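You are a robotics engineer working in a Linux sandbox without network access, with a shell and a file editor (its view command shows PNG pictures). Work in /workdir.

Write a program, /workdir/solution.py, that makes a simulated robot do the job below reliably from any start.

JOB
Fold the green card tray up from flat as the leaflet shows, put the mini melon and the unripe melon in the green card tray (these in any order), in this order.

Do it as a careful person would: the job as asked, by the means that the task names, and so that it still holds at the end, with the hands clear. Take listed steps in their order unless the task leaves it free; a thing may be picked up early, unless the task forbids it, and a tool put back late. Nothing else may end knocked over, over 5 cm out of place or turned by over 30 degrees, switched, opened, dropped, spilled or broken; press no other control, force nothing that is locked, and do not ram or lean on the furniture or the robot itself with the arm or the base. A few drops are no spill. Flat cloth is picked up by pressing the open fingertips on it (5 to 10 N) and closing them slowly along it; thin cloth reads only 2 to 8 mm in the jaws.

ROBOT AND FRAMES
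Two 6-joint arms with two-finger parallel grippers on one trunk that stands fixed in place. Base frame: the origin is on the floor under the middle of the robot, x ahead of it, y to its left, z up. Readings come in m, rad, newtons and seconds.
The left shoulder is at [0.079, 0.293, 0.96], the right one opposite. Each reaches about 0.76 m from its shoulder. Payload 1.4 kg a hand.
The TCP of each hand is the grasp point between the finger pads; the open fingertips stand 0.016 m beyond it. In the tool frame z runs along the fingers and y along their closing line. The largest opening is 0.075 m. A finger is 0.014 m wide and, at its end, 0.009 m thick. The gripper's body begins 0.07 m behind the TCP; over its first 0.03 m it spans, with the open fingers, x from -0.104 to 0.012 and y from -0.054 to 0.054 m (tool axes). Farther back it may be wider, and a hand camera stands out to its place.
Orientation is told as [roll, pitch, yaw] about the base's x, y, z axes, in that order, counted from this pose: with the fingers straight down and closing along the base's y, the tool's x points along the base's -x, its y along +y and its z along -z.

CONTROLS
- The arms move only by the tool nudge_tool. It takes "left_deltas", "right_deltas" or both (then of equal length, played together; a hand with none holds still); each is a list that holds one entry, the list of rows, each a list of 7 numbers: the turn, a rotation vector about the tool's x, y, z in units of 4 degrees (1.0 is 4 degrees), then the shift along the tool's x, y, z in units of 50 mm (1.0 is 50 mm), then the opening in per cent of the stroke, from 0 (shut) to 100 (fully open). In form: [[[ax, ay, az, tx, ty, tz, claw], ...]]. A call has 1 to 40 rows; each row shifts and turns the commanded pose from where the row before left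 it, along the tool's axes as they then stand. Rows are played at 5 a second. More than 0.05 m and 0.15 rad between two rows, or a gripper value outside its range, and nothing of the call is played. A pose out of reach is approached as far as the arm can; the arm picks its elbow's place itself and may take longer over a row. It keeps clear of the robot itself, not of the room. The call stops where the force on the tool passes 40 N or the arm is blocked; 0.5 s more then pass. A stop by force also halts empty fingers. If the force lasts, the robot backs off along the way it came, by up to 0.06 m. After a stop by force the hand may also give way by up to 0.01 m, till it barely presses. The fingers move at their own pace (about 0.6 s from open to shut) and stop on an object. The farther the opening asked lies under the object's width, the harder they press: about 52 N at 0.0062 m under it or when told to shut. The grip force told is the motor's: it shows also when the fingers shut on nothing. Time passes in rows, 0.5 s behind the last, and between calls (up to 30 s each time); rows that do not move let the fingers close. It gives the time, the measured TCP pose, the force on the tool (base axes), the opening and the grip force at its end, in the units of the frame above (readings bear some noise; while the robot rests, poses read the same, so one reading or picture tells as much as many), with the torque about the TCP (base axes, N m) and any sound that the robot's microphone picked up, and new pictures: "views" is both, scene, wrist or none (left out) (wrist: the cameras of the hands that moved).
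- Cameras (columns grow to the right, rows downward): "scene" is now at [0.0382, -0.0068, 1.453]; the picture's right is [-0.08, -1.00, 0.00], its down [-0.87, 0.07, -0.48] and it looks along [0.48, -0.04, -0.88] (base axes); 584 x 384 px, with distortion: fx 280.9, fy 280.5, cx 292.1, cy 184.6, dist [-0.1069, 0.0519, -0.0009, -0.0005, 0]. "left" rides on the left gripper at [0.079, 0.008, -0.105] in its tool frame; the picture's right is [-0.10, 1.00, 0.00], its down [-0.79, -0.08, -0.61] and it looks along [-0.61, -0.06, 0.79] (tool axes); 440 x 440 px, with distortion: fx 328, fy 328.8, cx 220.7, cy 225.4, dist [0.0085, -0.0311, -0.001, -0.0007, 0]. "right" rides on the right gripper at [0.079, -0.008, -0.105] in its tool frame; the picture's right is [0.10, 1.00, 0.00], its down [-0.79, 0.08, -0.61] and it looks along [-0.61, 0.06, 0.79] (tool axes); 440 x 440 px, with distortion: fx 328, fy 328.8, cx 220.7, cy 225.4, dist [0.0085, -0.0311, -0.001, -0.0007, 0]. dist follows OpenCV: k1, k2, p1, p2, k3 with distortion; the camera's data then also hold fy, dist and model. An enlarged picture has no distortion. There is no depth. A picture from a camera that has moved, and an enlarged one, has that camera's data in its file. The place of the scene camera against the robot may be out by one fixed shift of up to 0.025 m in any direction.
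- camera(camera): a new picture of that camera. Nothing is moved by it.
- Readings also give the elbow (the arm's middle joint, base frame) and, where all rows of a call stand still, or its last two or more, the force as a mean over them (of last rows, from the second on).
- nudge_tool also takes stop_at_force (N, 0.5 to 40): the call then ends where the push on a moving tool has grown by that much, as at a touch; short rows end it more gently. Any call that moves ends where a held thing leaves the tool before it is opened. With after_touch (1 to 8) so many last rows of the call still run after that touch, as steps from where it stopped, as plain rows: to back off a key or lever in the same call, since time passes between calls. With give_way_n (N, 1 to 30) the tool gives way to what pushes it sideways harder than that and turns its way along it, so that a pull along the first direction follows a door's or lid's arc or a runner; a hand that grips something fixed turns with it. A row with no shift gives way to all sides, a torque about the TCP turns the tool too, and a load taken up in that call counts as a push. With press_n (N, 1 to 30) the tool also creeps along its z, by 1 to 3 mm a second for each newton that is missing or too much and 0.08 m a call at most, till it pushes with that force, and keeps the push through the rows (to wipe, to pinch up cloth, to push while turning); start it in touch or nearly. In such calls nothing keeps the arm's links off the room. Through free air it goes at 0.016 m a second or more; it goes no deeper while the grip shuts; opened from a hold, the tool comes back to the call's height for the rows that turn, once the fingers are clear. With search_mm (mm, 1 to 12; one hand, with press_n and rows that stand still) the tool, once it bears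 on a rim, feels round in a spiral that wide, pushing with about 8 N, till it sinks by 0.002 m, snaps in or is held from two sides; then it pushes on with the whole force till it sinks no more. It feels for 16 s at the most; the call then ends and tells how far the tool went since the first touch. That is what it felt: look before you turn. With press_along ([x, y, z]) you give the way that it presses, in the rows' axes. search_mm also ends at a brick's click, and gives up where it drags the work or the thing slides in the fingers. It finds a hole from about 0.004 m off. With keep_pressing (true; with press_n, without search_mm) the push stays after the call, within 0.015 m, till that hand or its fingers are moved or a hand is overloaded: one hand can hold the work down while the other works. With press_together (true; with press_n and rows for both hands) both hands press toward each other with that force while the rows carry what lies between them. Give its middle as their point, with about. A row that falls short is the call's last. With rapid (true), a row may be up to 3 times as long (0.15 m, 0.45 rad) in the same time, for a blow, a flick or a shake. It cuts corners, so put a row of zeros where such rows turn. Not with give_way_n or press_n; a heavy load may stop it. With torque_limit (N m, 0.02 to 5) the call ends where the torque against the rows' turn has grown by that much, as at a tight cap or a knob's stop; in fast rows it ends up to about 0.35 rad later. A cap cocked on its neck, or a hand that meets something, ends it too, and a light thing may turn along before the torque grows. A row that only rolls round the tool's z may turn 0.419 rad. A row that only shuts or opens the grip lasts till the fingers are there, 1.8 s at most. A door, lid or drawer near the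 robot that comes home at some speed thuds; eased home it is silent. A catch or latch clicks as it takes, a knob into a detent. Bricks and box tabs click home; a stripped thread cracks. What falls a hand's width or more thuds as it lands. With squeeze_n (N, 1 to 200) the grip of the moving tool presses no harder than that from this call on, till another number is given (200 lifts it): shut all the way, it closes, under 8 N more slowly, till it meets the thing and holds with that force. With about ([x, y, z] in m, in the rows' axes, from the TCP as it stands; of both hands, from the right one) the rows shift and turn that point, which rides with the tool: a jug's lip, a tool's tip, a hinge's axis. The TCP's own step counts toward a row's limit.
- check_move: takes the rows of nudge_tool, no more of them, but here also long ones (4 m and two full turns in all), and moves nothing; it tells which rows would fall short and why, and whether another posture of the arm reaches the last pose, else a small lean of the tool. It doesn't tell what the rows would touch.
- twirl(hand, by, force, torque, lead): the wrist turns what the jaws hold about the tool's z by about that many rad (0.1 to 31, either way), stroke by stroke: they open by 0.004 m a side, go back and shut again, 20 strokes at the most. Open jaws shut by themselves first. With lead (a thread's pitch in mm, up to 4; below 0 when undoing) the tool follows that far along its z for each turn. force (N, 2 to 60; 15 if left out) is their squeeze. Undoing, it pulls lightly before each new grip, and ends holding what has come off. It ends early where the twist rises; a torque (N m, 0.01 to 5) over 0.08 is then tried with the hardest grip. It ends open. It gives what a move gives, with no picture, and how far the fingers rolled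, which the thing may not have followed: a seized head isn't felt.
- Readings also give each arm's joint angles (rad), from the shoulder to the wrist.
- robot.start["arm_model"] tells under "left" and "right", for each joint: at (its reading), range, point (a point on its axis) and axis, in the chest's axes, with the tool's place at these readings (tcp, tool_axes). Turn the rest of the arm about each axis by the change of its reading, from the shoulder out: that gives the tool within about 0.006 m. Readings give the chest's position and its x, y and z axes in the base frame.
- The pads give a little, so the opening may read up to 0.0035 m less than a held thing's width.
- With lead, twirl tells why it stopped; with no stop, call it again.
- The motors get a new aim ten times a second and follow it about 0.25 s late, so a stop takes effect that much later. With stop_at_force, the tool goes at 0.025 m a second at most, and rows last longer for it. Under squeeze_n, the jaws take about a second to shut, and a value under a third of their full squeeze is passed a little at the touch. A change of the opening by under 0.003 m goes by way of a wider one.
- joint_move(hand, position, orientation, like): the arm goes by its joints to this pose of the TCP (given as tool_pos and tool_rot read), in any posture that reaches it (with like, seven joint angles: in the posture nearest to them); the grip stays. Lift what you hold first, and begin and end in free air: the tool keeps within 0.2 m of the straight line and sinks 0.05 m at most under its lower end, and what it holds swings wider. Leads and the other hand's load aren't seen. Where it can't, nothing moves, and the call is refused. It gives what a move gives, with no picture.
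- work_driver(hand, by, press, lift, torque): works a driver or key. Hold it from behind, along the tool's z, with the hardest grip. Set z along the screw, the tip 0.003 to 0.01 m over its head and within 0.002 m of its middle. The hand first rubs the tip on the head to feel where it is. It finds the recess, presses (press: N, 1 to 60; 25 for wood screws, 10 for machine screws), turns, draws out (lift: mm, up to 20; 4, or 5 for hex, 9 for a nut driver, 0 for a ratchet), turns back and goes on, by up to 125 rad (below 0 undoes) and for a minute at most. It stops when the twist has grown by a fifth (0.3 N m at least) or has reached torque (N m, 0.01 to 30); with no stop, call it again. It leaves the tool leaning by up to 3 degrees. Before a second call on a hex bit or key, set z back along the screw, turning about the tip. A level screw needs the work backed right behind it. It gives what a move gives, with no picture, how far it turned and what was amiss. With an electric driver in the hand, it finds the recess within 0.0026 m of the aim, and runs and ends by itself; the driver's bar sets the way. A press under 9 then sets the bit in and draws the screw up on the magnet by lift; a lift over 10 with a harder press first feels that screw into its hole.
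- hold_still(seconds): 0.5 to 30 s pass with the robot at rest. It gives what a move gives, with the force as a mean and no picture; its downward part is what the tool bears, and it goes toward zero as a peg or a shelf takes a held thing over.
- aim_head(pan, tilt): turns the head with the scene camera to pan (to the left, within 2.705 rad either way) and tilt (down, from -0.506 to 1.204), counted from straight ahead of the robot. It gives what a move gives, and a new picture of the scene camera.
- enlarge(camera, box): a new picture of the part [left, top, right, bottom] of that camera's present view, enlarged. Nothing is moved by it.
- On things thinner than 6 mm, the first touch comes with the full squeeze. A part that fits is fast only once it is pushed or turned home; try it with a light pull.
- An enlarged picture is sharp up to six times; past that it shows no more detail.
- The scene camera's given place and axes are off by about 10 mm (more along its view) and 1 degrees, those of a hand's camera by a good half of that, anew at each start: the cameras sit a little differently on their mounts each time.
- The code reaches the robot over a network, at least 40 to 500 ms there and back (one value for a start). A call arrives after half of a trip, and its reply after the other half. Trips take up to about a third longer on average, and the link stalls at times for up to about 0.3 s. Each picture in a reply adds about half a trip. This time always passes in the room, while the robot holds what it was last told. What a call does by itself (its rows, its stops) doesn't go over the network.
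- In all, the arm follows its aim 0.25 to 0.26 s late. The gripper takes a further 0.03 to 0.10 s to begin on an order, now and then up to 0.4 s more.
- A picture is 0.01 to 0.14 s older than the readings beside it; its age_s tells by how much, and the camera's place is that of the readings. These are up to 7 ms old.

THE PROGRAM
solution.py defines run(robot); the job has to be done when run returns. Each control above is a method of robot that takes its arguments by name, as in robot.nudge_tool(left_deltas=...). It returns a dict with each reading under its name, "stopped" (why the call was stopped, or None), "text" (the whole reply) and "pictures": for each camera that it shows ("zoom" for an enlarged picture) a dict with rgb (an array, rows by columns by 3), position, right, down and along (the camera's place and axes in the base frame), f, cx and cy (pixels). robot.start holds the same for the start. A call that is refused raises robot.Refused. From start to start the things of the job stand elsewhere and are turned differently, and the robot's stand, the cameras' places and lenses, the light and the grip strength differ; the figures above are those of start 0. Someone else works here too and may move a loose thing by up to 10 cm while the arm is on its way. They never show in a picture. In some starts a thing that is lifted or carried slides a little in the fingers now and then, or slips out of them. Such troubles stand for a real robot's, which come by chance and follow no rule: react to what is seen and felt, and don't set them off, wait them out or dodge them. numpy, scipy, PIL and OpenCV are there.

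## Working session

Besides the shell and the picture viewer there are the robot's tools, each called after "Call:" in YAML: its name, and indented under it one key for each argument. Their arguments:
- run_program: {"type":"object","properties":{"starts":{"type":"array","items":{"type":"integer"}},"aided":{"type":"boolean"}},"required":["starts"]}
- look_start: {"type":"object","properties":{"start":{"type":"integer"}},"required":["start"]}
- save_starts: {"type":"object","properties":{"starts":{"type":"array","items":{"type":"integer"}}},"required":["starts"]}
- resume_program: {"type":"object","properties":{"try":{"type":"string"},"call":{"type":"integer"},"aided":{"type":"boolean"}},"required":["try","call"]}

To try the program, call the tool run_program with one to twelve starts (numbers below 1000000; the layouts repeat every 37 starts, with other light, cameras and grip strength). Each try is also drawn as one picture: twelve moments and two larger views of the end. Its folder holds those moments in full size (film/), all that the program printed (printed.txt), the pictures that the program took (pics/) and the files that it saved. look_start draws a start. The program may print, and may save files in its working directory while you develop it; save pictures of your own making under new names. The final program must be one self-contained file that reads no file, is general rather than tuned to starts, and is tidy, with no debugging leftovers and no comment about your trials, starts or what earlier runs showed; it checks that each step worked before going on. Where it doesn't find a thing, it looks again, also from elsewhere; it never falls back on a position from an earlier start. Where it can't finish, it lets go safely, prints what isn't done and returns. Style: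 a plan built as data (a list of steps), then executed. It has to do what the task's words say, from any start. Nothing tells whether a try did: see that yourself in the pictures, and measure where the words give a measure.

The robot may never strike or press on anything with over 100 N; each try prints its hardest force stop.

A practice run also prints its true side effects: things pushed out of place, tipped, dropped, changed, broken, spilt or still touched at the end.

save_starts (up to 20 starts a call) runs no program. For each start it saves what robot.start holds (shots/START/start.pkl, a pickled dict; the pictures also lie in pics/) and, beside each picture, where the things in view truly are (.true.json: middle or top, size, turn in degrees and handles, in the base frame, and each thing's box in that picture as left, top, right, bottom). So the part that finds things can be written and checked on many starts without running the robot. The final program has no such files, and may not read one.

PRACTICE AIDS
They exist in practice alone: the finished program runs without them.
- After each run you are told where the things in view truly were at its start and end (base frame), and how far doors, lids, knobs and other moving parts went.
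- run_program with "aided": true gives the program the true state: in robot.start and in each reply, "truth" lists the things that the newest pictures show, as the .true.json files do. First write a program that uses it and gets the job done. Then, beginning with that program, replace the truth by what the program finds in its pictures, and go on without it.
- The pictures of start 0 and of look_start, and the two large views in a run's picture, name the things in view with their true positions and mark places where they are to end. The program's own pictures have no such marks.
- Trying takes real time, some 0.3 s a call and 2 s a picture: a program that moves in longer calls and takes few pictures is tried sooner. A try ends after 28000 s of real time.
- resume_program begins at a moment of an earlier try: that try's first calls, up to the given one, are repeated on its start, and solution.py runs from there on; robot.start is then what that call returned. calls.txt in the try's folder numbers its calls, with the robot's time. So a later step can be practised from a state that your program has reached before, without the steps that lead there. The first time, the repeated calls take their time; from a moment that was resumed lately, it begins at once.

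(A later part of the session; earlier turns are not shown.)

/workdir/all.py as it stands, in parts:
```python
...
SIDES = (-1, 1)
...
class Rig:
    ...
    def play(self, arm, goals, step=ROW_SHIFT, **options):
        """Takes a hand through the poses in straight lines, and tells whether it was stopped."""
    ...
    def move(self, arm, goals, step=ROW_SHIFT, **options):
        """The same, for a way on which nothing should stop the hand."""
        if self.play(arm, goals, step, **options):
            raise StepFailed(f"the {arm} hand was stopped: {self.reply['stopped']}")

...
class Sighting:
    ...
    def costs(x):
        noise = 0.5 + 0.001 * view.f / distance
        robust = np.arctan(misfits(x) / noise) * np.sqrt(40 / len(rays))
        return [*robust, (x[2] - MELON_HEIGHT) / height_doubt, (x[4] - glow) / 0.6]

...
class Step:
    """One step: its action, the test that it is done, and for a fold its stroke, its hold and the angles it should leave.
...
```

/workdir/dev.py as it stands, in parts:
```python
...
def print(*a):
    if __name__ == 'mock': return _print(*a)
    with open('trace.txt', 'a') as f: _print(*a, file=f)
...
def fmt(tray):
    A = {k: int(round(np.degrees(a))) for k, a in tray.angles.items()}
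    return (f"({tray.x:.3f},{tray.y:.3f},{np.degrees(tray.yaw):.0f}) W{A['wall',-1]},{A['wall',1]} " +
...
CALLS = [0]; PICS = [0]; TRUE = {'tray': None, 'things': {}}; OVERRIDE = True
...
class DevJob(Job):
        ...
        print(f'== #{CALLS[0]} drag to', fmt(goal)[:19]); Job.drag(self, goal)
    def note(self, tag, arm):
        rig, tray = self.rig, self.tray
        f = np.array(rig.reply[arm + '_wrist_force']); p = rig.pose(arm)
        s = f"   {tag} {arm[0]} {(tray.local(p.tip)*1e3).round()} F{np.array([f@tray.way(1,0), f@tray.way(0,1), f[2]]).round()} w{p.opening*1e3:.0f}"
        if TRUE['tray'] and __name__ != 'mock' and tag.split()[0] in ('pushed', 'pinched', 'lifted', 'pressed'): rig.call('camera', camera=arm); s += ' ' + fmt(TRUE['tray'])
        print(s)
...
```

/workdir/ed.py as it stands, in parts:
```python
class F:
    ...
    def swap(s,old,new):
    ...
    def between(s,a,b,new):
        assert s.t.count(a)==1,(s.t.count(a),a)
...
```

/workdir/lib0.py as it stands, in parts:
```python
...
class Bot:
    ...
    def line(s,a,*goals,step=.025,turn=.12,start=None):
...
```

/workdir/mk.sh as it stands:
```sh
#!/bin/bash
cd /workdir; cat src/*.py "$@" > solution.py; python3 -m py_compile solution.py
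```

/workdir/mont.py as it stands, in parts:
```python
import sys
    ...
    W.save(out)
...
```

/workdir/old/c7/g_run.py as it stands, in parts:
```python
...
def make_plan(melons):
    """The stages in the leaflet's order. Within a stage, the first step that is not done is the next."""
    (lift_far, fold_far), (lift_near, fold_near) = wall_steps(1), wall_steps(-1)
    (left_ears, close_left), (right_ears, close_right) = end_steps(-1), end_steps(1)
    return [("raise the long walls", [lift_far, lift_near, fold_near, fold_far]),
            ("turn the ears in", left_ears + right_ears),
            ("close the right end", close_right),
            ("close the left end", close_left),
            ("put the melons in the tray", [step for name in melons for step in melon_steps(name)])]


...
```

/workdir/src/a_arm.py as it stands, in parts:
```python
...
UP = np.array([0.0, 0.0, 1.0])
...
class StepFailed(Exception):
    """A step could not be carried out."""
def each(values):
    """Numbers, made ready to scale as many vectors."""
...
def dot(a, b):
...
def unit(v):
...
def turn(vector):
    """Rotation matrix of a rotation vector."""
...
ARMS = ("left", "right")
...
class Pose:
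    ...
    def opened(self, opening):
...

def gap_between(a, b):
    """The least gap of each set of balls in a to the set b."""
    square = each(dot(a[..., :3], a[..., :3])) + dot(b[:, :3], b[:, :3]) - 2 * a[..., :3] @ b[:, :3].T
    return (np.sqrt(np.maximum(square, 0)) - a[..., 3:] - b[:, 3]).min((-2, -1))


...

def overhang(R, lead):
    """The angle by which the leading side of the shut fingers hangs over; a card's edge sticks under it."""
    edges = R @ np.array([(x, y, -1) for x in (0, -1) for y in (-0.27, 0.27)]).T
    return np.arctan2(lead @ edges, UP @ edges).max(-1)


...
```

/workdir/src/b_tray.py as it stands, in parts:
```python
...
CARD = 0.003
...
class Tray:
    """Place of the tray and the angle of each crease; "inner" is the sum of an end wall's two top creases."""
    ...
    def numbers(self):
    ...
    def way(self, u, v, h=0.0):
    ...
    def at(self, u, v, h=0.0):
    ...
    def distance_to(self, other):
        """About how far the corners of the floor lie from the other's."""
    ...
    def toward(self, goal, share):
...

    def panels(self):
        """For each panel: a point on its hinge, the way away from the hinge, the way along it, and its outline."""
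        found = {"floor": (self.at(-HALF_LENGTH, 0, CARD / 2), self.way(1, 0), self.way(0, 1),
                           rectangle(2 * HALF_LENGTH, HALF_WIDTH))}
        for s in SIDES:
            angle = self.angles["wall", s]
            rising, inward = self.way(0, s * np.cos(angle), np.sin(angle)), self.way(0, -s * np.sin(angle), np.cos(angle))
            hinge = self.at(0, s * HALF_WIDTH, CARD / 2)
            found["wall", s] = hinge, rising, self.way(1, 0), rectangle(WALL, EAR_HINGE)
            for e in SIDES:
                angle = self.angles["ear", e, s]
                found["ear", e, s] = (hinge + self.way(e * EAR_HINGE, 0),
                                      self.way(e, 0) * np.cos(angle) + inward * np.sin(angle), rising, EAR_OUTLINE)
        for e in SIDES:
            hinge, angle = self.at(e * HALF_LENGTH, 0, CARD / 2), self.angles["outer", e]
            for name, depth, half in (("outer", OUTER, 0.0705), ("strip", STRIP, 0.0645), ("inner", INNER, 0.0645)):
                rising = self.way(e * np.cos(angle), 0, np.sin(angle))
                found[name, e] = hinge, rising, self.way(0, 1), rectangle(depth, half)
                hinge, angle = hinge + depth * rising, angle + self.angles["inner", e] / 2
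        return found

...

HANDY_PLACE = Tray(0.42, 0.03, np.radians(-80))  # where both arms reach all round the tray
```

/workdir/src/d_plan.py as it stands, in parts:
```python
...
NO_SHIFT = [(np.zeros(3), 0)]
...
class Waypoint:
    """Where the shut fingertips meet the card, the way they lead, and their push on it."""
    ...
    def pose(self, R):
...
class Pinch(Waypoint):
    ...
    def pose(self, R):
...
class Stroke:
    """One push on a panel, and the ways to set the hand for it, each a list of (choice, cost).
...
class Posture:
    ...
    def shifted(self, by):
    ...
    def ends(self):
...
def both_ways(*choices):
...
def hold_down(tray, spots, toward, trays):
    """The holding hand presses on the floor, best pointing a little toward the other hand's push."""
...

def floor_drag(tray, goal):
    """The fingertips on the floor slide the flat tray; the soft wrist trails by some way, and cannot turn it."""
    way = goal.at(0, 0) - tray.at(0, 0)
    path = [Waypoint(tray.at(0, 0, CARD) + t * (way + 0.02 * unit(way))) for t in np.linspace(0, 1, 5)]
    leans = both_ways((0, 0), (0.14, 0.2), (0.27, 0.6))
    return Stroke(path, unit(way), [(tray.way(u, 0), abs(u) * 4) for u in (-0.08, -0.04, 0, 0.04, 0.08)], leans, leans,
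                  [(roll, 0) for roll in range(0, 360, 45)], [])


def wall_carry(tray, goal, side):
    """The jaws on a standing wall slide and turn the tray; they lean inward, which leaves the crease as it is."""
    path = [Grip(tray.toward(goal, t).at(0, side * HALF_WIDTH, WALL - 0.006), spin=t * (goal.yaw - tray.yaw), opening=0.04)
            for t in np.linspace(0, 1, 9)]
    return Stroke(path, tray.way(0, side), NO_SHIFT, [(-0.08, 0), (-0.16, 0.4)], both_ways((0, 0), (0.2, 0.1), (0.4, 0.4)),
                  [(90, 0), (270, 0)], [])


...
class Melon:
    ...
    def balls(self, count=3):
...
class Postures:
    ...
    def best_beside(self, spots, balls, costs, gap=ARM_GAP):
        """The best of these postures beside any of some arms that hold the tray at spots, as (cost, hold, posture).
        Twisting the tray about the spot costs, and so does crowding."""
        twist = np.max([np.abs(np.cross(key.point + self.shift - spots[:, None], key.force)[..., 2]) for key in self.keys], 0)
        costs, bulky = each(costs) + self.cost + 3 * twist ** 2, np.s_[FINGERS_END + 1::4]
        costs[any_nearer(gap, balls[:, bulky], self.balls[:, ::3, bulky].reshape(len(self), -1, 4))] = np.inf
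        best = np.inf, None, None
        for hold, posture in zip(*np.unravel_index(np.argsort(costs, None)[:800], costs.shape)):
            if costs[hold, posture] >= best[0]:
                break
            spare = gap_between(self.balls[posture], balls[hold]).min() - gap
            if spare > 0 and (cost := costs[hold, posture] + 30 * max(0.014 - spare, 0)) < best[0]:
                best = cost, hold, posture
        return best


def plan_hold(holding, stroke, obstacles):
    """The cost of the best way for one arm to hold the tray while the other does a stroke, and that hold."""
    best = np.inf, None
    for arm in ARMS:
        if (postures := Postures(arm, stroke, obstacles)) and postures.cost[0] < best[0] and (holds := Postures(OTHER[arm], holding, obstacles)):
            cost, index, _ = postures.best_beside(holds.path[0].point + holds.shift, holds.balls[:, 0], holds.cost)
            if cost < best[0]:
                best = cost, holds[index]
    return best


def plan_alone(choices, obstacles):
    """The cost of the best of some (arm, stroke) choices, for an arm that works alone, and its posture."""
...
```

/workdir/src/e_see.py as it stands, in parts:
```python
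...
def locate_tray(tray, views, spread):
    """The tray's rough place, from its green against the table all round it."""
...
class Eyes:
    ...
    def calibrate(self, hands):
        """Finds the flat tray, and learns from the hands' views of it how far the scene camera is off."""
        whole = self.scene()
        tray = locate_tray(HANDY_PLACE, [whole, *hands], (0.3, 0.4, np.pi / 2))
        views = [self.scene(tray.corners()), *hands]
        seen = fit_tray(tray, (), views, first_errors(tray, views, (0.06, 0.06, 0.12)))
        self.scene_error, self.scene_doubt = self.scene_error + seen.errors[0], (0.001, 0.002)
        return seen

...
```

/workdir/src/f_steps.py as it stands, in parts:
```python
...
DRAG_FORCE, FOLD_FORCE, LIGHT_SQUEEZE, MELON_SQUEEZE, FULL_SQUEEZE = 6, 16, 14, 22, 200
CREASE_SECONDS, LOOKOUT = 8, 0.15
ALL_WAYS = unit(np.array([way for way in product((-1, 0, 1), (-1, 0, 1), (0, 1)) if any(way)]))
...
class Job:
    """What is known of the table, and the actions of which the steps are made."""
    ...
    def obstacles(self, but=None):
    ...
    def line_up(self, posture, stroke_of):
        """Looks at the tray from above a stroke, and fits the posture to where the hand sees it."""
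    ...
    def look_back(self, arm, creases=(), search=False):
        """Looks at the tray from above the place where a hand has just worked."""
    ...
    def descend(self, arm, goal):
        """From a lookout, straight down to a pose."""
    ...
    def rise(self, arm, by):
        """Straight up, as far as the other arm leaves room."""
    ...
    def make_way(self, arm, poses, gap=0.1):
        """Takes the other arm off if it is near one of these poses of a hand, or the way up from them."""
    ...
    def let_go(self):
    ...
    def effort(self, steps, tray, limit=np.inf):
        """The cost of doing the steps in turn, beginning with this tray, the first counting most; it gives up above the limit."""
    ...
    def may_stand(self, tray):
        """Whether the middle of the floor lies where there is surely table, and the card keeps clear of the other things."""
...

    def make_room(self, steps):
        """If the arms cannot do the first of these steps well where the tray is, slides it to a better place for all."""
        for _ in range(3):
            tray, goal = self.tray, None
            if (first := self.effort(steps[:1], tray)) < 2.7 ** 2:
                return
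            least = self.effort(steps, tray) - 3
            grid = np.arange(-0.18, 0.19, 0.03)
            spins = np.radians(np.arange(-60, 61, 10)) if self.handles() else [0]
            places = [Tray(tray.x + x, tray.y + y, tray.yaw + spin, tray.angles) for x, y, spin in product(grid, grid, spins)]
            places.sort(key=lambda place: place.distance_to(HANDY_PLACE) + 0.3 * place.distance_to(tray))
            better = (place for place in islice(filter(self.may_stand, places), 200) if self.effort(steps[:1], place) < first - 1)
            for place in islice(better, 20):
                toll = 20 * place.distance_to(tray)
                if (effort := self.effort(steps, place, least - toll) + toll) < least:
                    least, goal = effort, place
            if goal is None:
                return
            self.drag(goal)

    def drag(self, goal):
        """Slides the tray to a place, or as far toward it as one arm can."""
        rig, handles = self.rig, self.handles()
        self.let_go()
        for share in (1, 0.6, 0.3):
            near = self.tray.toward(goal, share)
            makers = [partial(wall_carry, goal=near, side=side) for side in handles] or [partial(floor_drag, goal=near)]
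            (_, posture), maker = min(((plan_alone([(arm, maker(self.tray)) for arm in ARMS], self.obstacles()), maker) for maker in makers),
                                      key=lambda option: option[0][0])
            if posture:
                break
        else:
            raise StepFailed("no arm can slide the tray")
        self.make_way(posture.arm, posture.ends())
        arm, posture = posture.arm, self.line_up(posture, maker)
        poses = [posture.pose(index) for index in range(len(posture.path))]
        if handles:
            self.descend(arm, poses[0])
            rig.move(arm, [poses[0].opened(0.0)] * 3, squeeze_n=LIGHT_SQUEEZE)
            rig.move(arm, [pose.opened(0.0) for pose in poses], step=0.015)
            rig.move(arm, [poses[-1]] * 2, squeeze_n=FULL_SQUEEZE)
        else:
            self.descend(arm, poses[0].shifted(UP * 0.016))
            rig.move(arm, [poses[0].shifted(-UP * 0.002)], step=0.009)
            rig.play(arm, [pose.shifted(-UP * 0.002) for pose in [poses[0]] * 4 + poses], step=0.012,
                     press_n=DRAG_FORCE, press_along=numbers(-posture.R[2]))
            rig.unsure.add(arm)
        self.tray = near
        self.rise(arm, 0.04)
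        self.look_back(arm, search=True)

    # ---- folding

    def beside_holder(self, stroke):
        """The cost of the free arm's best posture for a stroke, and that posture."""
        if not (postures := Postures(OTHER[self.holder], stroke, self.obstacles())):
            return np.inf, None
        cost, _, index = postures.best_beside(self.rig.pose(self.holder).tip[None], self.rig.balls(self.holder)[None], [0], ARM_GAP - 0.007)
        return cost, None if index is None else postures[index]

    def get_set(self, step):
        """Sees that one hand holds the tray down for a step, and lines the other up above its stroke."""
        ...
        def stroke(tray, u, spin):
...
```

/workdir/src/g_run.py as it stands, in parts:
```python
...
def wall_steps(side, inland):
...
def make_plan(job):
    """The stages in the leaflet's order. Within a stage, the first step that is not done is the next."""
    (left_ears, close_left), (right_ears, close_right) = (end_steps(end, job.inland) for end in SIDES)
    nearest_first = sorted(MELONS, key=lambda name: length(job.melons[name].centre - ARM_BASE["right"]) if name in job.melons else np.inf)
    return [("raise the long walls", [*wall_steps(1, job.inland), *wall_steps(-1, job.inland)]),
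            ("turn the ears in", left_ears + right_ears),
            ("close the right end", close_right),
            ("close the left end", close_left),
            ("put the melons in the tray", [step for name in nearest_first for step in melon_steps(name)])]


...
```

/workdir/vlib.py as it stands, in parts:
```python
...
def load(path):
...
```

```bash
cd /workdir && cat > /tmp/p.py <<'EOF'
from ed import F
with F('src/a_arm.py') as f:
    f.between('def gap_between(a, b):', 'def overhang(R, lead):', '''def ball_gaps(a, b):
    """The gap of each ball in a to each in b."""
    square = each(dot(a[..., :3], a[..., :3])) + dot(b[:, :3], b[:, :3]) - 2 * a[..., :3] @ b[:, :3].T
    return np.sqrt(np.maximum(square, 0)) - a[..., 3:] - b[:, 3]


def gap_between(a, b):
    """The least gap of each set of balls in a to the set b."""
    return ball_gaps(a, b).min((-2, -1))


''')
with F('src/d_plan.py') as f:
    f.between('''        costs, bulky = each(costs)''', '''def plan_hold(''', '''        costs, own = each(costs) + self.cost + 3 * twist ** 2, self.balls.reshape(len(self), -1, 4)
        spare = np.full(costs.shape, 0.014)
        while (spare > 0).any():
            totals = np.where(spare > 0, costs + 30 * (0.014 - spare), np.inf)
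            hold, posture = np.unravel_index(totals.argmin(), totals.shape)
            gaps = ball_gaps(balls[hold], own[posture]) - gap
            if gaps.min() > spare[hold, posture] - 1e-4:
                return totals[hold, posture], hold, posture
            theirs, ours = np.unravel_index(gaps.argmin(), gaps.shape)
            spare = np.minimum(spare, ball_gaps(balls[:, theirs], own[:, ours]) - gap)
        return np.inf, None, None


''')
    f.swap('Twisting the tray about the spot costs, and so does crowding."""', '''Twisting the tray about the spot costs, and so does crowding: the two balls that come nearest in the best pair
        so far are tried on all pairs, till the best one has no nearer balls."""''')
with F('src/g_run.py') as f:
    f.swap('''[("raise the long walls", [*wall_steps(1, job.inland), *wall_steps(-1, job.inland)]),''', '''[("raise the long walls", [lift_far, lift_near, fold_near, fold_far]),''')
    f.swap('''    (left_ears, close_left), (right_ears''', '''    (lift_near, fold_near), (lift_far, fold_far) = (wall_steps(side, job.inland) for side in SIDES)
    (left_ears, close_left), (right_ears''')
EOF
cat ed.py; python3 /tmp/p.py && ./mk.sh dev.py && sed -n '/def best_beside/,/^def plan_alone/p' src/d_plan.py && time python3 t6.py
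```

```text
class F:
    def __init__(s,p): s.p='/workdir/'+p; s.t=open(s.p).read()
    def __enter__(s): return s
    def __exit__(s,e,*a):
        if e is None: open(s.p,'w').write(s.t)
    def swap(s,old,new):
        assert s.t.count(old)==1,(s.t.count(old),old); s.t=s.t.replace(old,new)
    def between(s,a,b,new):
        assert s.t.count(a)==1,(s.t.count(a),a)
        i=s.t.index(a); j=s.t.index(b,i) if b else len(s.t); s.t=s.t[:i]+new+s.t[j:]
    def best_beside(self, spots, balls, costs, gap=ARM_GAP):
        """The best of these postures beside any of some arms that hold the tray at spots, as (cost, hold, posture).
        Twisting the tray about the spot costs, and so does crowding: the two balls that come nearest in the best pair
        so far are tried on all pairs, till the best one has no nearer balls."""
        twist = np.max([np.abs(np.cross(key.point + self.shift - spots[:, None], key.force)[..., 2]) for key in self.keys], 0)
        costs, own = each(costs) + self.cost + 3 * twist ** 2, self.balls.reshape(len(self), -1, 4)
        spare = np.full(costs.shape, 0.014)
        while (spare > 0).any():
            totals = np.where(spare > 0, costs + 30 * (0.014 - spare), np.inf)
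            hold, posture = np.unravel_index(totals.argmin(), totals.shape)
            gaps = ball_gaps(balls[hold], own[posture]) - gap
            if gaps.min() > spare[hold, posture] - 1e-4:
                return totals[hold, posture], hold, posture
            theirs, ours = np.unravel_index(gaps.argmin(), gaps.shape)
            spare = np.minimum(spare, ball_gaps(balls[:, theirs], own[:, ours]) - gap)
        return np.inf, None, None


def plan_hold(holding, stroke, obstacles):
    """The cost of the best way for one arm to hold the tray while the other does a stroke, and that hold."""
    best = np.inf, None
    for arm in ARMS:
        if (postures := Postures(arm, stroke, obstacles)) and postures.cost[0] < best[0] and (holds := Postures(OTHER[arm], holding, obstacles)):
            cost, index, _ = postures.best_beside(holds.path[0].point + holds.shift, holds.balls[:, 0], holds.cost)
            if cost < best[0]:
                best = cost, holds[index]
    return best


def plan_alone(choices, obstacles):
liftF foldF(nearflat) foldF(nearup) N liftN(flat) liftN(up) foldN(low) foldN(up)
-30 0.34:  | 0.9 1.4 1.7 N 0.6 4.1 1.6 4.2 | 1.4 1.4 1.7 N 0.8 2.0 1.6 4.7 | 1.7 1.4 1.8 N 0.8 1.7 1.6 4.7 7s
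-30 0.4:  | 1.1 1.4 1.7 N 0.6 2.4 1.6 3.7 | 1.7 1.4 1.7 N 0.6 1.7 1.6 3.7 | 1.7 2.2 5.3 N 0.8 1.4 2.1 5.5 14s
-30 0.46:  | 1.2 1.4 1.7 N 0.8 2.0 1.6 4.6 | 1.5 1.7 2.2 N 0.8 1.7 1.9 6.7 | 4.8 inf inf N 4.5 5.7 2.5 inf 19s
-50 0.34:  | 1.9 1.5 1.7 N 1.1 4.8 1.9 4.4 | 1.4 1.5 1.8 N 1.1 4.8 1.9 4.9 | 1.1 1.5 1.8 N 1.0 4.8 1.9 4.9 27s
-50 0.4:  | 1.4 1.4 1.7 N 1.0 4.8 1.5 4.5 | 1.1 1.4 1.8 N 1.0 4.8 1.5 4.4 | 3.7 1.6 2.2 N 1.0 4.8 1.5 5.0 33s
-50 0.46:  | 2.4 1.6 1.8 N 1.0 4.8 1.6 4.1 | 2.7 1.6 2.1 N 1.0 4.8 1.5 5.0 | 14.6 3.8 inf N 3.5 7.3 2.2 7.1 38s
-70 0.34:  | 1.5 1.5 1.8 N 2.0 7.2 3.8 7.3 | 1.8 1.5 1.8 N inf inf 4.7 8.0 | 2.1 1.5 1.8 N inf inf 8.7 11.0 45s
-70 0.4:  | 2.1 1.6 1.8 N 1.8 5.7 1.5 4.5 | 2.2 1.8 2.0 N 1.4 6.4 2.3 5.1 | 2.0 2.0 2.0 N 3.1 6.1 3.2 6.0 52s
-70 0.46:  | 5.3 2.3 2.6 N 2.1 5.4 1.6 4.0 | 2.3 2.3 2.6 N 2.3 6.4 1.8 4.9 | 2.9 3.8 4.4 N 2.7 5.6 1.7 3.3 56s
-90 0.34:  | 2.2 2.0 2.0 N inf inf inf inf | 2.0 2.1 2.1 N inf inf inf inf | 1.9 2.2 2.2 N inf inf inf inf 63s
-90 0.4:  | 1.7 3.2 3.2 N 3.3 6.1 4.3 8.0 | 1.4 2.7 2.7 N 3.0 5.7 4.4 7.0 | 1.5 2.5 2.5 N 2.6 5.6 4.4 5.4 69s
-90 0.46:  | 2.9 8.0 8.0 N 3.8 6.0 2.3 3.6 | 2.9 8.1 8.1 N 3.6 5.7 2.2 3.1 | 2.8 8.1 8.1 N 4.2 7.2 2.3 3.0 73s
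real	1m14.154s
user	1m12.312s
sys	0m1.623s
```

```bash
cd /workdir && grep -h -B1 -A3 "drag to" runs/049_start*/trace.txt | cut -c1-150 | head -60; cat t3.py
```

```text
   SEE l (0.268,0.052,-45) W1,19  s0.90 e[ 0. -3.  2.] off 2mm  true e[-2. -3.  1.]
== #61 drag to (0.328,0.052,-45) W
   aim l  s0.88 e[ 1. -5.  2.] off 7mm  true e[-0. -4.  2.]
   SEE l (0.322,0.056,-44) W1,19  s0.87W e[ 2. -5.  1.] off 8mm  true e[-1. -2. -1.]
== #78 178s lift the near long wall
--
   SEE l (0.393,0.091,-30) W89,93 [-1 E-21,-37 O0 I0(t-0)] [+1 E-21,-37 O0 I0(t-0)] s0.75 e[3. 4. 1.] off 10mm  true e[ 1. -2. -1.]
== #118 drag to (0.393,0.091,-80) W
   aim l  s0.92 e[  1. -15.   2.] off 10mm  true e[ -4. -13.   5.]
   SEE l (0.390,0.089,-79) W89,93 [-1 E-21,-37 O0 I0(t0)] [+1 E-21,-36 O0 I0(t0)] s0.83W e[  2. -13.  -1.] off 10mm  true e[-0. -4.  1.]
== #135 250s turn in the near ear of the left end
--
   SEE l (0.316,0.058,-64) W85,89 [-1 E-7,-23 O0 I0(t-0)] [+1 E1,-23 O0 I1(t1)] s0.93 e[ 4. -1.  1.] off 12mm  true e[ 0.  1. -1.]
== #121 drag to (0.376,0.058,-94) W
   aim l  s0.88 e[ 3. -1. 10.] off 12mm  true e[-2.  2.  9.]
   SEE l (0.381,0.060,-94) W84,89 [-1 E-7,-23 O0 I0(t-0)] [+1 E1,-23 O0 I2(t1)] s0.65W e[6. 0. 6.] off 10mm  true e[1. 4. 5.]
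== #138 311s turn in the near ear of the left end
--
leaflet [0.719 0.398] 0 False
== #23 drag to (0.427,0.169,-112) 
   aim l  s0.91 e[-3. -5.  4.] off 3mm  true e[-6. -7.  4.]
   SEE l (0.462,0.200,-112) W0,0  s0.85W e[-1. -3.  2.] off 3mm  true e[-6. -4.  3.]
== #36 drag to (0.432,0.140,-112) 
   aim l  s0.90 e[-3. -4.  2.] off 3mm  true e[-6. -7.  3.]
   SEE l (0.442,0.153,-112) W0,0  s0.87W e[-3. -3.  1.] off 3mm  true e[-5. -3.  2.]
== #49 113s lift the far long wall
--
   SEE l (0.442,0.153,-112) W0,15  s0.87 e[0. 1. 2.] off 3mm  true e[-1.  1.  1.]
== #72 drag to (0.442,0.123,-112) 
   aim l  s0.87 e[4. 1. 3.] off 3mm  true e[4. 0. 4.]
   SEE l (0.443,0.130,-111) W0,15  s0.87W e[ 2. -1.  0.] off 3mm  true e[3. 0. 4.]
== #89 drag to (0.413,0.190,-111) 
   aim l  s0.86 e[ 3. -1.  6.] off 3mm  true e[ 3. -1.  3.]
   SEE l (0.425,0.188,-113) W0,15  s0.89W e[2. 1. 1.] off 1mm  true e[3. 1. 1.]
== #102 218s lift the near long wall
--
leaflet [0.51  0.382] 47 [-0.012  0.007]
== #23 drag to (0.362,0.184,-50) W
   aim l  s0.91 e[ 0. -1.  1.] off 6mm  true e[-2. -2.  2.]
   SEE l (0.377,0.187,-50) W0,0  s0.89W e[ 0.  1. -0.] off 4mm  true e[-3.  1.  2.]
== #36 82s lift the far long wall
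--
   SEE r (0.379,0.186,-50) W92,14 [-1 E-34,0 O0 I0(t-0)] [+1 E-33,0 O0 I0(t0)] s0.91 e[ 3. -0. -3.] off 4mm  true e[ 0. -1. -1.]
== #106 drag to (0.349,0.216,-80) W
   aim l  s0.91 e[ 3. -2.  3.] off 4mm  true e[-1. -2.  3.]
   SEE l (0.348,0.217,-80) W92,14 [-1 E-34,0 O0 I0(t-0)] [+1 E-33,0 O0 I0(t-0)] s0.90W e[ 3. -1.  7.] off 3mm  true e[ 1. -1.  6.]
== #122 256s fold the far long wall
--
   SEE l (0.342,0.220,-78) W92,87 [-1 E-34,-12 O0 I0(t-0)] [+1 E-33,-12 O0 I0(t-0)] s0.73 e[2. 0. 0.] off 5mm  true e[0. 0. 0.]
== #146 drag to (0.372,0.190,-78) W
   aim l  s0.90 e[ 1. -4.  1.] off 4mm  true e[-0. -4.  2.]
   SEE l (0.372,0.193,-78) W92,86 [-1 E-34,-12 O0 I0(t-0)] [+1 E-33,-12 O0 I0(t-0)] s0.91W e[-0. -4. -0.] off 4mm  true e[ 0. -4.  3.]
== #163 342s turn in the near ear of the left end
--
   SEE r (0.384,0.196,-83) W80,72 [-1 E92,87 O0 I2(t1)] [+1 E96,-12 O1 I0(t-0)] s0.81 e[ 4. -5.  2.] off 1mm  true e[ 3. -5. -0.]
== #230 drag to (0.354,0.196,-83) W
   aim l  s0.88 e[ 4. -1.  2.] off 3mm  true e[ 2. -2.  3.]
   SEE l (0.373,0.195,-85) W89,72 [-1 E92,87 O0 I2(t1)] [+1 E96,-12 O0 I0(t-0)] s0.79W e[-5.  4.  5.] off 5mm W--6 true e[ 2. -1.  5.]
== #246 521s turn in the far ear of the right end
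--
from vlib import *
def seq(run,ns,tray=None):
    L=log_of(run); calls={it[1]:it for it in L if it[0]=='call'}
    sights=[it for it in L if it[0]=='sight']
    for n in ns:
        it=calls[n]; s=[x for x in sights if x[2]<=n][-1]; T=Tray.of(s[-1] if s[-1] is not None else s[9])
        r=it[4]; B=np.column_stack([T.way(1,0),T.way(0,1),UP]); o=f"#{n} {it[2][:6]} {r['clock']:.1f}"
        for arm in ARMS:
            p=pose_of(r,arm); rows=it[3].get(arm+'_deltas')
            o+=f" | {arm[0]}{len(rows[0]) if rows else ''} tip{(T.local(p.tip)*1e3).round()} z{(p.R[:,2]@B).round(2)} F{(np.array(r[arm+'_wrist_force'])@B).round()} w{p.opening*1e3:.0f}"
        print(re.sub(r' +',' ',o).replace('. ',' ').replace('.]',']').replace('[ ','['), (r['stopped'] or '')[:40])
import re
if __name__=='__main__': seq(sys.argv[1],range(int(sys.argv[2]),int(sys.argv[3])+1))
```

```bash
cd /workdir && time timeout 570 python3 mock.py 0 1 2 3 4 5 6 7 8 9 10 11 | cut -c1-400
```

```text
0 (0.282,0.058,-44)  661s cpu 60 costs 1 1 2 2 1 2 1 3 0 0 0 0 0 0 to (0.402,0.088,-44) W ; to (0.402,0.028,-84) W
1 (0.430,0.161,-91)  664s cpu 114 costs 1 5 3 2 1 2 2 2 0 0 1 0 0 0 to (0.400,0.191,-91) W ; to (0.430,0.131,-91) W ; to (0.370,0.101,-91) W
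2 (0.429,0.118,-56)  665s cpu 60 costs 1 2 2 2 1 2 2 2 0 0 1 0 1 0 to (0.399,0.088,-56) W ; to (0.399,0.088,-96) W
3 (0.418,0.214,-51)  682s cpu 67 costs 1 2 2 2 1 2 2 3 0 0 0 0 1 0 to (0.328,0.184,-51) W ; to (0.358,0.184,-81) W ; to (0.388,0.154,-91) W
4 (0.295,0.093,-48)  644s cpu 56 costs 2 1 2 2 1 2 1 2 0 0 1 0 0 0 to (0.355,0.093,-48) W ; to (0.385,0.033,-88) W
5 (0.314,0.112,-33)  676s cpu 113 costs 1 1 2 2 4 3 1 3 0 0 0 2 0 1 to (0.314,0.172,-33) W ; to (0.404,0.022,-63) W ; to (0.344,0.052,-73) W
6 (0.481,0.207,-82)  674s cpu 95 costs 1 3 2 2 1 2 2 2 1 1 1 1 0 0 to (0.391,0.147,-82) W ; to (0.451,0.147,-82) W
7 (0.395,0.134,-67)  607s cpu 40 costs 2 2 2 2 2 2 1 2 1 0 1 0 0 0 to (0.455,0.104,-67) W ; to (0.425,0.104,-87) W
8 (0.504,0.197,-97)  639s cpu 111 costs 1 5 3 3 1 2 2 2 0 0 0 1 0 0 to (0.414,0.107,-97) W ; to (0.414,0.107,-87) W
9 (0.438,0.131,-44)  675s cpu 66 costs 2 2 2 2 1 2 1 2 0 0 0 0 0 0 to (0.378,0.071,-44) W ; to (0.408,0.101,-84) W
10 (0.463,0.218,-101) 236s cpu 60 costs 1 4 4 4 4 4 4 to (0.403,0.068,-101)  ; ! lift the near long wall: the left arm has no clear way ; Stopped: could not lift the near long wall. Not done: raise the long walls; turn the ears in; close the right end; close the left end; put the melons 
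11 (0.393,0.092,-30)  643s cpu 29 costs 1 3 2 2 1 2 1 2 0 0 0 0 0 0 to (0.393,0.092,-80) W
real	7m31.100s
user	14m22.401s
sys	0m11.941s
```

```bash
cd /workdir && (timeout 300 python3 mock.py 10 -v | cut -c1-260 | head -40) ; ls runs | grep 049
```

```text
10 (0.463,0.218,-101) 236s cpu 66 costs 1 4 4 4 4 4 4    melons m [ 0.446 -0.289  0.772] u [ 0.509 -0.213  0.772]
leaflet [0.819 0.296] 5 False
== #14 drag to (0.403,0.068,-101) 
   aim l  
   SEE l (0.403,0.068,-101) W0,0  
== #22 46s lift the far long wall
   aim r  
   aim l  
   hold [ -0. -26.] posture l at [ -0. 132.   0.] z(0.13,0.10) x-1
   at edge -0 dz -2 True l [  0. 141.   0.] F[0. 0. 0.] w0
   lifted l [  0. 119.  42.] F[0. 0. 0.] w0
   SEE l (0.403,0.068,-101) W0,18  
== #40 82s lift the near long wall
   aim r  
   NOWAY -0.020 -0.001 [0.18  0.001] [[-0.4, -0.05, 1.45, 1.4, 1.57, -0.0], [1.02, 0.69, 1.75, 0.86, 1.58, -0.75]] [0.52 1.04 1.2  1.07 1.43 1.76] l [-320. -147.  328.] F[0. 0. 0.] w75
Trouble in trying to lift the near long wall: the left arm has no clear way
   SEE l (0.403,0.068,-101) W0,18  
== #56 117s lift the near long wall
   aim r  
   NOWAY -0.020 -0.001 [0.18  0.001] [[-0.4, -0.05, 1.45, 1.4, 1.57, -0.0], [1.02, 0.69, 1.75, 0.86, 1.58, -0.75]] [0.52 1.04 1.2  1.07 1.43 1.76] l [-320. -147.  328.] F[0. 0. 0.] w75
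Trouble in trying to lift the near long wall: the left arm has no clear way
   SEE l (0.403,0.068,-101) W0,18  
== #69 140s lift the near long wall
   aim r  
   NOWAY -0.020 -0.001 [0.18  0.001] [[-0.4, -0.05, 1.45, 1.4, 1.57, -0.0], [1.02, 0.69, 1.75, 0.86, 1.58, -0.75]] [0.52 1.04 1.2  1.07 1.43 1.76] l [-320. -147.  328.] F[0. 0. 0.] w75
Trouble in trying to lift the near long wall: the left arm has no clear way
   SEE l (0.403,0.068,-101) W0,18  
== #82 163s lift the near long wall
   aim r  
   NOWAY -0.020 -0.001 [0.18  0.001] [[-0.4, -0.05, 1.45, 1.4, 1.57, -0.0], [1.02, 0.69, 1.75, 0.86, 1.58, -0.75]] [0.52 1.04 1.2  1.07 1.43 1.76] l [-320. -147.  328.] F[0. 0. 0.] w75
Trouble in trying to lift the near long wall: the left arm has no clear way
   SEE l (0.403,0.068,-101) W0,18  
== #95 187s lift the near long wall
   aim r  
   NOWAY -0.020 -0.001 [0.18  0.001] [[-0.4, -0.05, 1.45, 1.4, 1.57, -0.0], [1.02, 0.69, 1.75, 0.86, 1.58, -0.75]] [0.52 1.04 1.2  1.07 1.43 1.76] l [-320. -147.  328.] F[0. 0. 0.] w75
Trouble in trying to lift the near long wall: the left arm has no clear way
   SEE l (0.403,0.068,-101) W0,18  
== #108 210s lift the near long wall
   aim r  
   NOWAY -0.020 -0.001 [0.18  0.001] [[-0.4, -0.05, 1.45, 1.4, 1.57, -0.0], [1.02, 0.69, 1.75, 0.86, 1.58, -0.75]] [0.52 1.04 1.2  1.07 1.43 1.76] l [-320. -147.  328.] F[0. 0. 0.] w75
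049_start0
049_start1
049_start11
049_start16
049_start19
049_start29
049_start3
049_start34
049_start5
049_start6
```

```bash
cd /workdir && cat > /tmp/p.py <<'EOF'
from ed import F
with F('src/b_tray.py') as f:
    f.swap('''    def panels(self):''', '''    def swung(self, u, spin):
        """The tray, turned about a point on its middle line."""
        x, y, _ = self.at(u, 0) - turn(UP * spin) @ self.way(u, 0)
        return Tray(x, y, self.yaw + spin, self.angles)

    def panels(self):''')
    f.swap('''HANDY_PLACE = Tray(0.42, 0.03, np.radians(-80))  # where both arms reach all round the tray
''', '''PLACE_FOR_WALLS, PLACE_FOR_ENDS = Tray(0.41, 0.08, np.radians(-55)), Tray(0.42, 0.03, np.radians(-80))  # where the arms work best
''')
with F('src/e_see.py') as f:
    f.swap('locate_tray(HANDY_PLACE,', 'locate_tray(PLACE_FOR_ENDS,')
with F('src/d_plan.py') as f:
    f.between('def floor_drag(tray, goal):', 'def wall_carry(', '''def floor_slide(points, shifts):
    """The fingertips on the floor draw the flat tray along. The soft wrist trails, so they are sent a little farther."""
    path = [Waypoint(point) for point in (*points, points[-1] + 0.024 * unit(points[-1] - points[-2]))]
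    leans = both_ways((0, 0), (0.14, 0.2), (0.27, 0.6))
    return Stroke(path, unit(points[-1] - points[0]), shifts, leans, leans, [(roll, 0) for roll in range(0, 360, 45)], [])


def floor_drag(tray, goal):
    return floor_slide(np.linspace(tray.at(0, 0, CARD), goal.at(0, 0, CARD), 4), [(tray.way(u, 0), abs(u) * 4) for u in (-0.08, -0.04, 0, 0.04, 0.08)])


def floor_swing(tray, pivot, spin):
    """One hand alone cannot turn the flat tray; it takes one end of the floor round while the other hand pins the other."""
    return floor_slide([tray.swung(pivot, t * spin).at(-pivot, 0, CARD) for t in np.linspace(0, 1, 6)], NO_SHIFT)


''')
with F('src/f_steps.py') as f:
    f.between('''            least = self.effort(steps, tray) - 3''', '''    # ---- folding''', '''            least = self.effort(steps, tray) - 3
            grid, handy = np.arange(-0.18, 0.19, 0.03), PLACE_FOR_ENDS if len(self.handles()) == 2 else PLACE_FOR_WALLS
            spins = np.radians(np.arange(-60, 61, 10) if self.handles() else [-45, -30, -15, 0, 15, 30, 45])
            places = [Tray(tray.x + x, tray.y + y, tray.yaw + spin, tray.angles) for x, y, spin in product(grid, grid, spins)]
            places.sort(key=lambda place: place.distance_to(handy) + 0.5 * place.distance_to(tray))
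            better = (place for place in islice(filter(self.may_stand, places), 200) if self.effort(steps[:1], place) < first - 1)
            for place in islice(better, 20):
                toll = 20 * place.distance_to(tray) + 2 * (place.yaw != tray.yaw and not self.handles())
                if (effort := self.effort(steps, place, least - toll) + toll) < least:
                    least, goal = effort, place
            if goal is None:
                return
            if not self.handles() and goal.yaw != tray.yaw:
                self.swing(goal)
                goal = replace(goal, yaw=self.tray.yaw)
            if self.tray.distance_to(goal) > 0.015:
                self.drag(goal)

    def slide(self, posture):
        """Presses the fingertips on the floor and takes them along a stroke."""
        rig, arm, poses = self.rig, posture.arm, [posture.pose(index) for index in range(len(posture.path))]
        self.descend(arm, poses[0].shifted(UP * 0.016))
        rig.move(arm, [poses[0].shifted(-UP * 0.002)], step=0.009)
        rig.play(arm, [pose.shifted(-UP * 0.002) for pose in [poses[0]] * 4 + poses], step=0.012,
                 press_n=DRAG_FORCE, press_along=numbers(-posture.R[2]))
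        rig.unsure.add(arm)
        self.rise(arm, 0.04)

    def swing(self, goal):
        """Turns the flat tray about one end of its floor, as far toward a place's direction as there is room."""
        for share in (1, 0.7, 0.4):
            spin = share * (goal.yaw - self.tray.yaw)
            for pivot in sorted((-PIVOT, PIVOT), key=lambda pivot: self.tray.swung(pivot, spin).distance_to(goal)):
                step = Step("turn the flat tray", None, None, partial(floor_swing, pivot=pivot, spin=spin),
                            lambda tray, trays: hold_down(tray, [(pivot, 0, 0)], tray.way(-np.sign(pivot), 0), trays), hold_force=12)
                if self.may_stand(self.tray.swung(pivot, spin)) and self.effort([step], self.tray) < 4 ** 2:
                    self.let_go()
                    self.slide(posture := self.get_set(step))
                    self.tray = self.tray.swung(pivot, spin)
                    self.look_back(posture.arm, search=True)
                    return self.let_go()

    def drag(self, goal):
        """Slides the tray to a place, or as far toward it as one arm can."""
        rig, handles = self.rig, self.handles()
        self.let_go()
        for share in (1, 0.6, 0.3):
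            near = self.tray.toward(goal, share)
            makers = [partial(wall_carry, goal=near, side=side) for side in handles] or [partial(floor_drag, goal=near)]
            (_, posture), maker = min(((plan_alone([(arm, maker(self.tray)) for arm in ARMS], self.obstacles()), maker) for maker in makers),
                                      key=lambda option: option[0][0])
            if posture:
                break
        else:
            raise StepFailed("no arm can slide the tray")
        self.make_way(posture.arm, posture.ends())
        arm, posture = posture.arm, self.line_up(posture, maker)
        if handles:
            poses = [posture.pose(index) for index in range(len(posture.path))]
            self.descend(arm, poses[0])
            rig.move(arm, [poses[0].opened(0.0)] * 3, squeeze_n=LIGHT_SQUEEZE)
            rig.move(arm, [pose.opened(0.0) for pose in poses], step=0.015)
            rig.move(arm, [poses[-1]] * 2, squeeze_n=FULL_SQUEEZE)
            self.rise(arm, 0.04)
        else:
            self.slide(posture)
        self.tray = near
        self.look_back(arm, search=True)

''')
    f.swap('CREASE_SECONDS, LOOKOUT = 8, 0.15', 'CREASE_SECONDS, LOOKOUT, PIVOT = 8, 0.15, 0.095')
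with F('dev.py') as f:
    f.swap('''    def note(self, tag, arm):''', '''    def swing(self, goal):
        print(f'== #{CALLS[0]} drag SWING', fmt(goal)[:19]); Job.swing(self, goal)
    def note(self, tag, arm):''')
EOF
python3 /tmp/p.py && grep -n HANDY src/*.py *.py | grep -v solution; ./mk.sh dev.py && time timeout 570 python3 mock.py 1 6 8 10 19 26 32 13 | cut -c1-400
```

```text
all.py:319:HANDY_PLACE = Tray(0.42, 0.03, np.radians(-80))  # where both arms reach all round the tray
all.py:1222:        tray = locate_tray(HANDY_PLACE, [whole, *hands], (0.3, 0.4, np.pi / 2))
all.py:1497:            places.sort(key=lambda place: place.distance_to(HANDY_PLACE) + 0.3 * place.distance_to(tray))
1 (0.430,0.161,-91)  667s cpu 50 costs 1 0 1 2 2 2 3 1 2 1 0 0 0 0 0 SWING (0.430,0.131,-61) W ; to (0.430,0.131,-61) W ; to (0.400,0.131,-91) W
6 (0.481,0.207,-82)  693s cpu 94 costs 1 2 2 2 2 2 2 1 2 1 0 1 1 0 0 SWING (0.421,0.147,-67) W ; to (0.421,0.147,-67) W ; SWING (0.481,0.087,-22) W ; to (0.481,0.087,-67) W ; to (0.421,0.087,-67) W ; to (0.391,0.177,-87) W
8 (0.504,0.197,-97)  784s cpu 79 costs 1 0 1 2 2 2 2 1 2 2 2 0 1 0 0 0 0 SWING (0.474,0.077,-52) W ; to (0.474,0.077,-66) W ; SWING (0.474,0.077,-36) W ; to (0.474,0.077,-54) W ; SWING (0.474,0.077,-24) W ; to (0.474,0.077,-42) W ; to (0.444,0.077,-92) W
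10 (0.463,0.218,-101) 695s cpu 88 costs 1 1 1 2 2 1 2 2 2 0 0 1 0 0 0 to (0.403,0.068,-101)  ; SWING (0.463,0.098,-56) W ; to (0.463,0.098,-56) W ; to (0.403,0.128,-86) W
19 (0.516,0.258,-112) 684s cpu 80 costs 1 1 1 2 2 1 2 2 3 0 0 1 0 0 0 SWING (0.426,0.138,-67) W ; to (0.426,0.138,-112)  ; SWING (0.456,0.108,-157)  ; to (0.456,0.108,-157)  ; to (0.426,0.138,-97) W
26 (0.473,0.189,-79)  660s cpu 52 costs 2 2 2 2 2 2 2 1 3 0 0 0 0 0 0 SWING (0.413,0.129,-64) W ; to (0.413,0.129,-64) W ; to (0.413,0.129,-94) W
32 (0.462,0.202,-105) 673s cpu 83 costs 1 1 1 2 2 2 3 1 2 0 0 0 1 0 0 to (0.402,0.112,-105)  ; SWING (0.432,0.142,-60) W ; to (0.432,0.142,-60) W ; to (0.402,0.142,-90) W
13 (0.297,0.147,-58)  161s cpu 278 costs 2 2 inf inf inf inf inf inf SWING (0.267,0.147,-28) W ; to (0.267,0.147,-46) W ; SWING (0.267,0.117,-16) W ; to (0.267,0.117,-46) W ; ! lift the near long wall: the arms cannot reach that part of the tray ; Stopped: could not lift the near long wall. Not done: raise the long walls; turn the ears in; close the right end; close the left end; put the melons 
real	8m38.795s
user	13m13.491s
sys	0m11.719s
```

```bash
cd /workdir && python3 -c "
import pickle,numpy as np
L=pickle.load(open('leaf.pkl','rb'))
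print(L[13])
" ; cat vlib.py | head -60; python3 mont.py v/a.png 3 1 shots/13/pics/000_scene.png shots/13/pics/000_left.png shots/13/pics/000_right.png
```

```text
(array([0.4107642, 0.2697642, 0.74     ]), array([0.70710678, 0.70710678, 0.        ]))
import sys, glob, json, pickle, time, types
src=''.join(open(f).read() for f in sorted(glob.glob('/workdir/src/*.py')))+open('/workdir/dev.py').read()
G={'__name__':'mock'}; sys.modules['mock']=types.ModuleType('mock'); exec(compile(src,'all.py','exec'),G); open('/workdir/all.py','w').write(src)
globals().update({k:v for k,v in G.items() if not k.startswith('__') and k!='print'})
def load(path):
    j=json.load(open(path[:-4]+'.json')); j['rgb']=cv2.imread(path)[...,::-1].copy(); return j
def things(n): return {t['name'].replace('green card tray ',''):t for c in('scene','left','right') for t in json.load(open(f'/workdir/shots/{n}/pics/000_{c}.true.json'))['things']}
def start(n): return pickle.load(open(f'/workdir/shots/{n}/start.pkl','rb'))
def picture_of(view):
    g=view.ratios[...,2]; r=g-view.ratios[...,0]; b=r-view.ratios[...,1]
    return np.clip(np.exp(np.dstack([b,g,r]))-6,0,255).astype('u1')
def overlay(view,tray,scale=1,text=''):
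    im=cv2.resize(picture_of(view),None,fx=scale,fy=scale)
    ch,px,nr,sc=MODEL.borders(tray,view); off,hid=border_offsets(view,px,nr,sc,.006)
    for p,o,h in zip(px,off,hid):
        c=(0,255,255) if abs(o)<.0015 else (255,128,0) if h else (0,0,255)
        cv2.circle(im,tuple((((p+.5)*scale-.5)*8).astype(int)),10,c,-1,cv2.LINE_AA,3)
    cv2.putText(im,text,(4,16),0,.5,(255,255,255),1); return im
def montage(ims,cols,out='/workdir/v/a.png'):
    H=max(i.shape[0] for i in ims); W=max(i.shape[1] for i in ims); ims=[np.pad(i,((0,H-i.shape[0]),(0,W-i.shape[1]),(0,0))) for i in ims]
    ims+=[ims[0]*0]*(-len(ims)%cols); cv2.imwrite(out,np.vstack([np.hstack(ims[i:i+cols]) for i in range(0,len(ims),cols)]))
def pose_of(r,arm): return Pose(np.array(r[arm+'_tool_pos']),Rotation.from_euler('xyz',r[arm+'_tool_rot']).as_matrix()@TOOL_DOWN,r[arm+'_gripper_width'])
def log_of(run):
    f=open(f'/workdir/runs/{run}/log.pkl','rb'); L=[]
    while True:
        try: L.append(pickle.load(f))
        except Exception: return L
def decode(p): return {**p,'rgb':cv2.imdecode(np.frombuffer(p['rgb'],'u1'),1)}
def shots_of(run,L=None):
    """call number -> (camera, picture, reply)"""
    return {it[1]:(it[3]['camera'],it[5],it[4]) for it in L or log_of(run) if it[0]=='call' and it[5]}
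def show(run,ns,cols=4,scale=1):
    S=shots_of(run); ims=[]
    for n in ns:
        im=cv2.resize(decode(S[n][1])['rgb'][...,::-1],None,fx=scale,fy=scale,interpolation=cv2.INTER_AREA).copy(); cv2.putText(im,f'{n} {S[n][0]}',(4,16),0,.5,(255,255,255),1); ims.append(im)
    return ims
def balls_of(r): return np.vstack([arm_balls(a,np.delete(r[a+'_joint angles'],2),r[a+'_gripper_width']) for a in ARMS])
def scene_view(n):
    st=start(n); T=things(n); true=tray_from_truth(T); pic=st['pictures']['scene']; v=View.of(pic,colour_cast(pic),(.02,.02))
    t=locate_tray(true,[v],(.06,.06,.1)); e=np.r_[true.x-t.x,true.y-t.y,0,0,0,0]
    _,e,_=refine(true,np.full(13,1e-5),[v],e[None],[.03,.02,.012,.008,.005,.003]); return v.moved(e[0])
```

View /workdir/v/a.png

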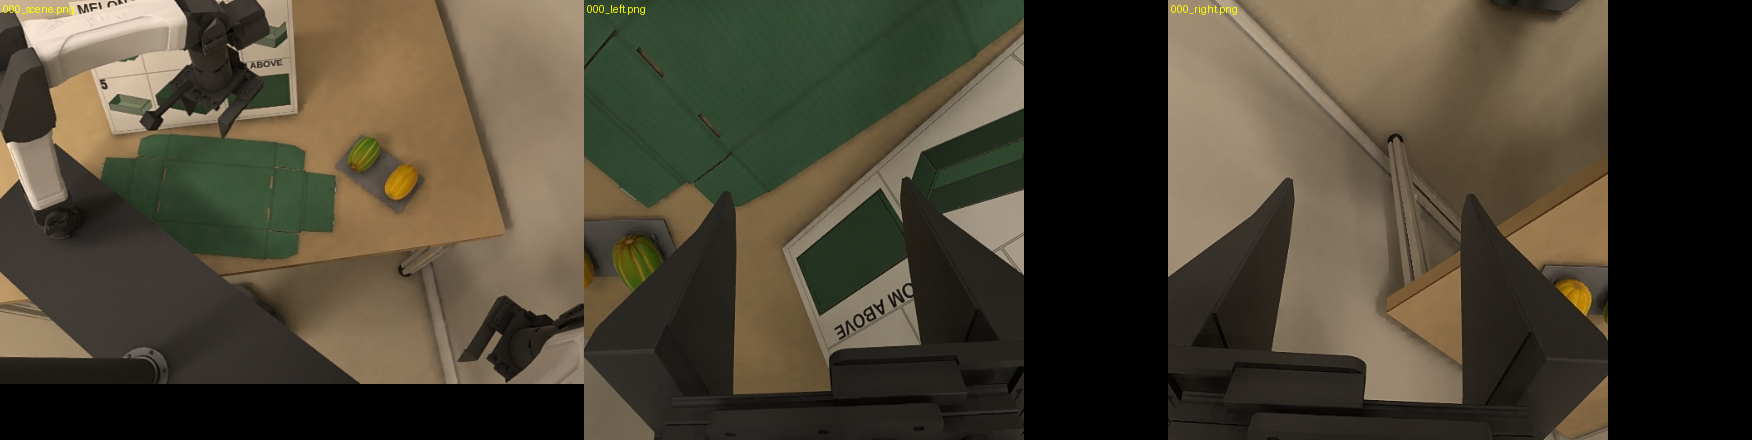

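```bash
cd /workdir && cat > /tmp/p.py <<'EOF'
from ed import F
with F('src/f_steps.py') as f:
    f.between('''    def make_room(self, steps):''', '''    def slide(self, posture):''', '''    def better_place(self, steps):
        """If the arms cannot do the first of these steps well where the tray is, a better place for all of them."""
        tray, goal = self.tray, None
        if (first := self.effort(steps[:1], tray)) < 2.7 ** 2:
            return None
        least = self.effort(steps, tray) - 3
        grid, handy = np.arange(-0.18, 0.19, 0.03), PLACE_FOR_ENDS if len(self.handles()) == 2 else PLACE_FOR_WALLS
        spins = np.radians(np.arange(-60, 61, 10) if self.handles() else np.arange(-45, 46, 15))
        places = [Tray(tray.x + x, tray.y + y, tray.yaw + spin, tray.angles) for x, y, spin in product(grid, grid, spins)]
        places.sort(key=lambda place: place.distance_to(handy) + 0.5 * place.distance_to(tray))
        better = (place for place in islice(filter(self.may_stand, places), 200) if self.effort(steps[:1], place) < first - 1)
        for place in islice(better, 20):
            toll = 20 * place.distance_to(tray) + 2 * (place.yaw != tray.yaw and not self.handles())
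            if (effort := self.effort(steps, place, least - toll) + toll) < least:
                least, goal = effort, place
        return goal

    def make_room(self, steps):
        for _ in range(3):
            if not (goal := self.better_place(steps)):
                return
            if not self.handles() and goal.yaw != self.tray.yaw:
                self.swing(goal)
                goal = replace(goal, yaw=self.tray.yaw)
            if self.tray.distance_to(goal) > 0.015:
                self.drag(goal)

''')
with F('src/g_run.py') as f:
    f.swap('''    return [("raise the long walls", [lift_far, lift_near, fold_near, fold_far]),''', '''    hemmed_in = job.effort([lift_near], job.better_place([lift_near, fold_near]) or job.tray) > 3.6 ** 2
    return [("raise the long walls", [lift_far, fold_far, lift_near, fold_near] if hemmed_in else [lift_far, lift_near, fold_near, fold_far]),''')
EOF
python3 /tmp/p.py; ./mk.sh dev.py && time timeout 570 python3 mock.py 13 8 | cut -c1-400
```

```text
13 (0.297,0.147,-58)  161s cpu 294 costs 2 2 inf inf inf inf inf inf SWING (0.267,0.147,-28) W ; to (0.267,0.147,-46) W ; SWING (0.267,0.117,-16) W ; to (0.267,0.117,-46) W ; ! lift the near long wall: the arms cannot reach that part of the tray ; Stopped: could not lift the near long wall. Not done: raise the long walls; turn the ears in; close the right end; close the left end; put the melons 
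8 (0.504,0.197,-97)  784s cpu 79 costs 1 0 1 2 2 2 2 1 2 2 2 0 1 0 0 0 0 SWING (0.474,0.077,-52) W ; to (0.474,0.077,-66) W ; SWING (0.474,0.077,-36) W ; to (0.474,0.077,-54) W ; SWING (0.474,0.077,-24) W ; to (0.474,0.077,-42) W ; to (0.444,0.077,-92) W
real	4m56.383s
user	6m6.474s
sys	0m6.911s
```

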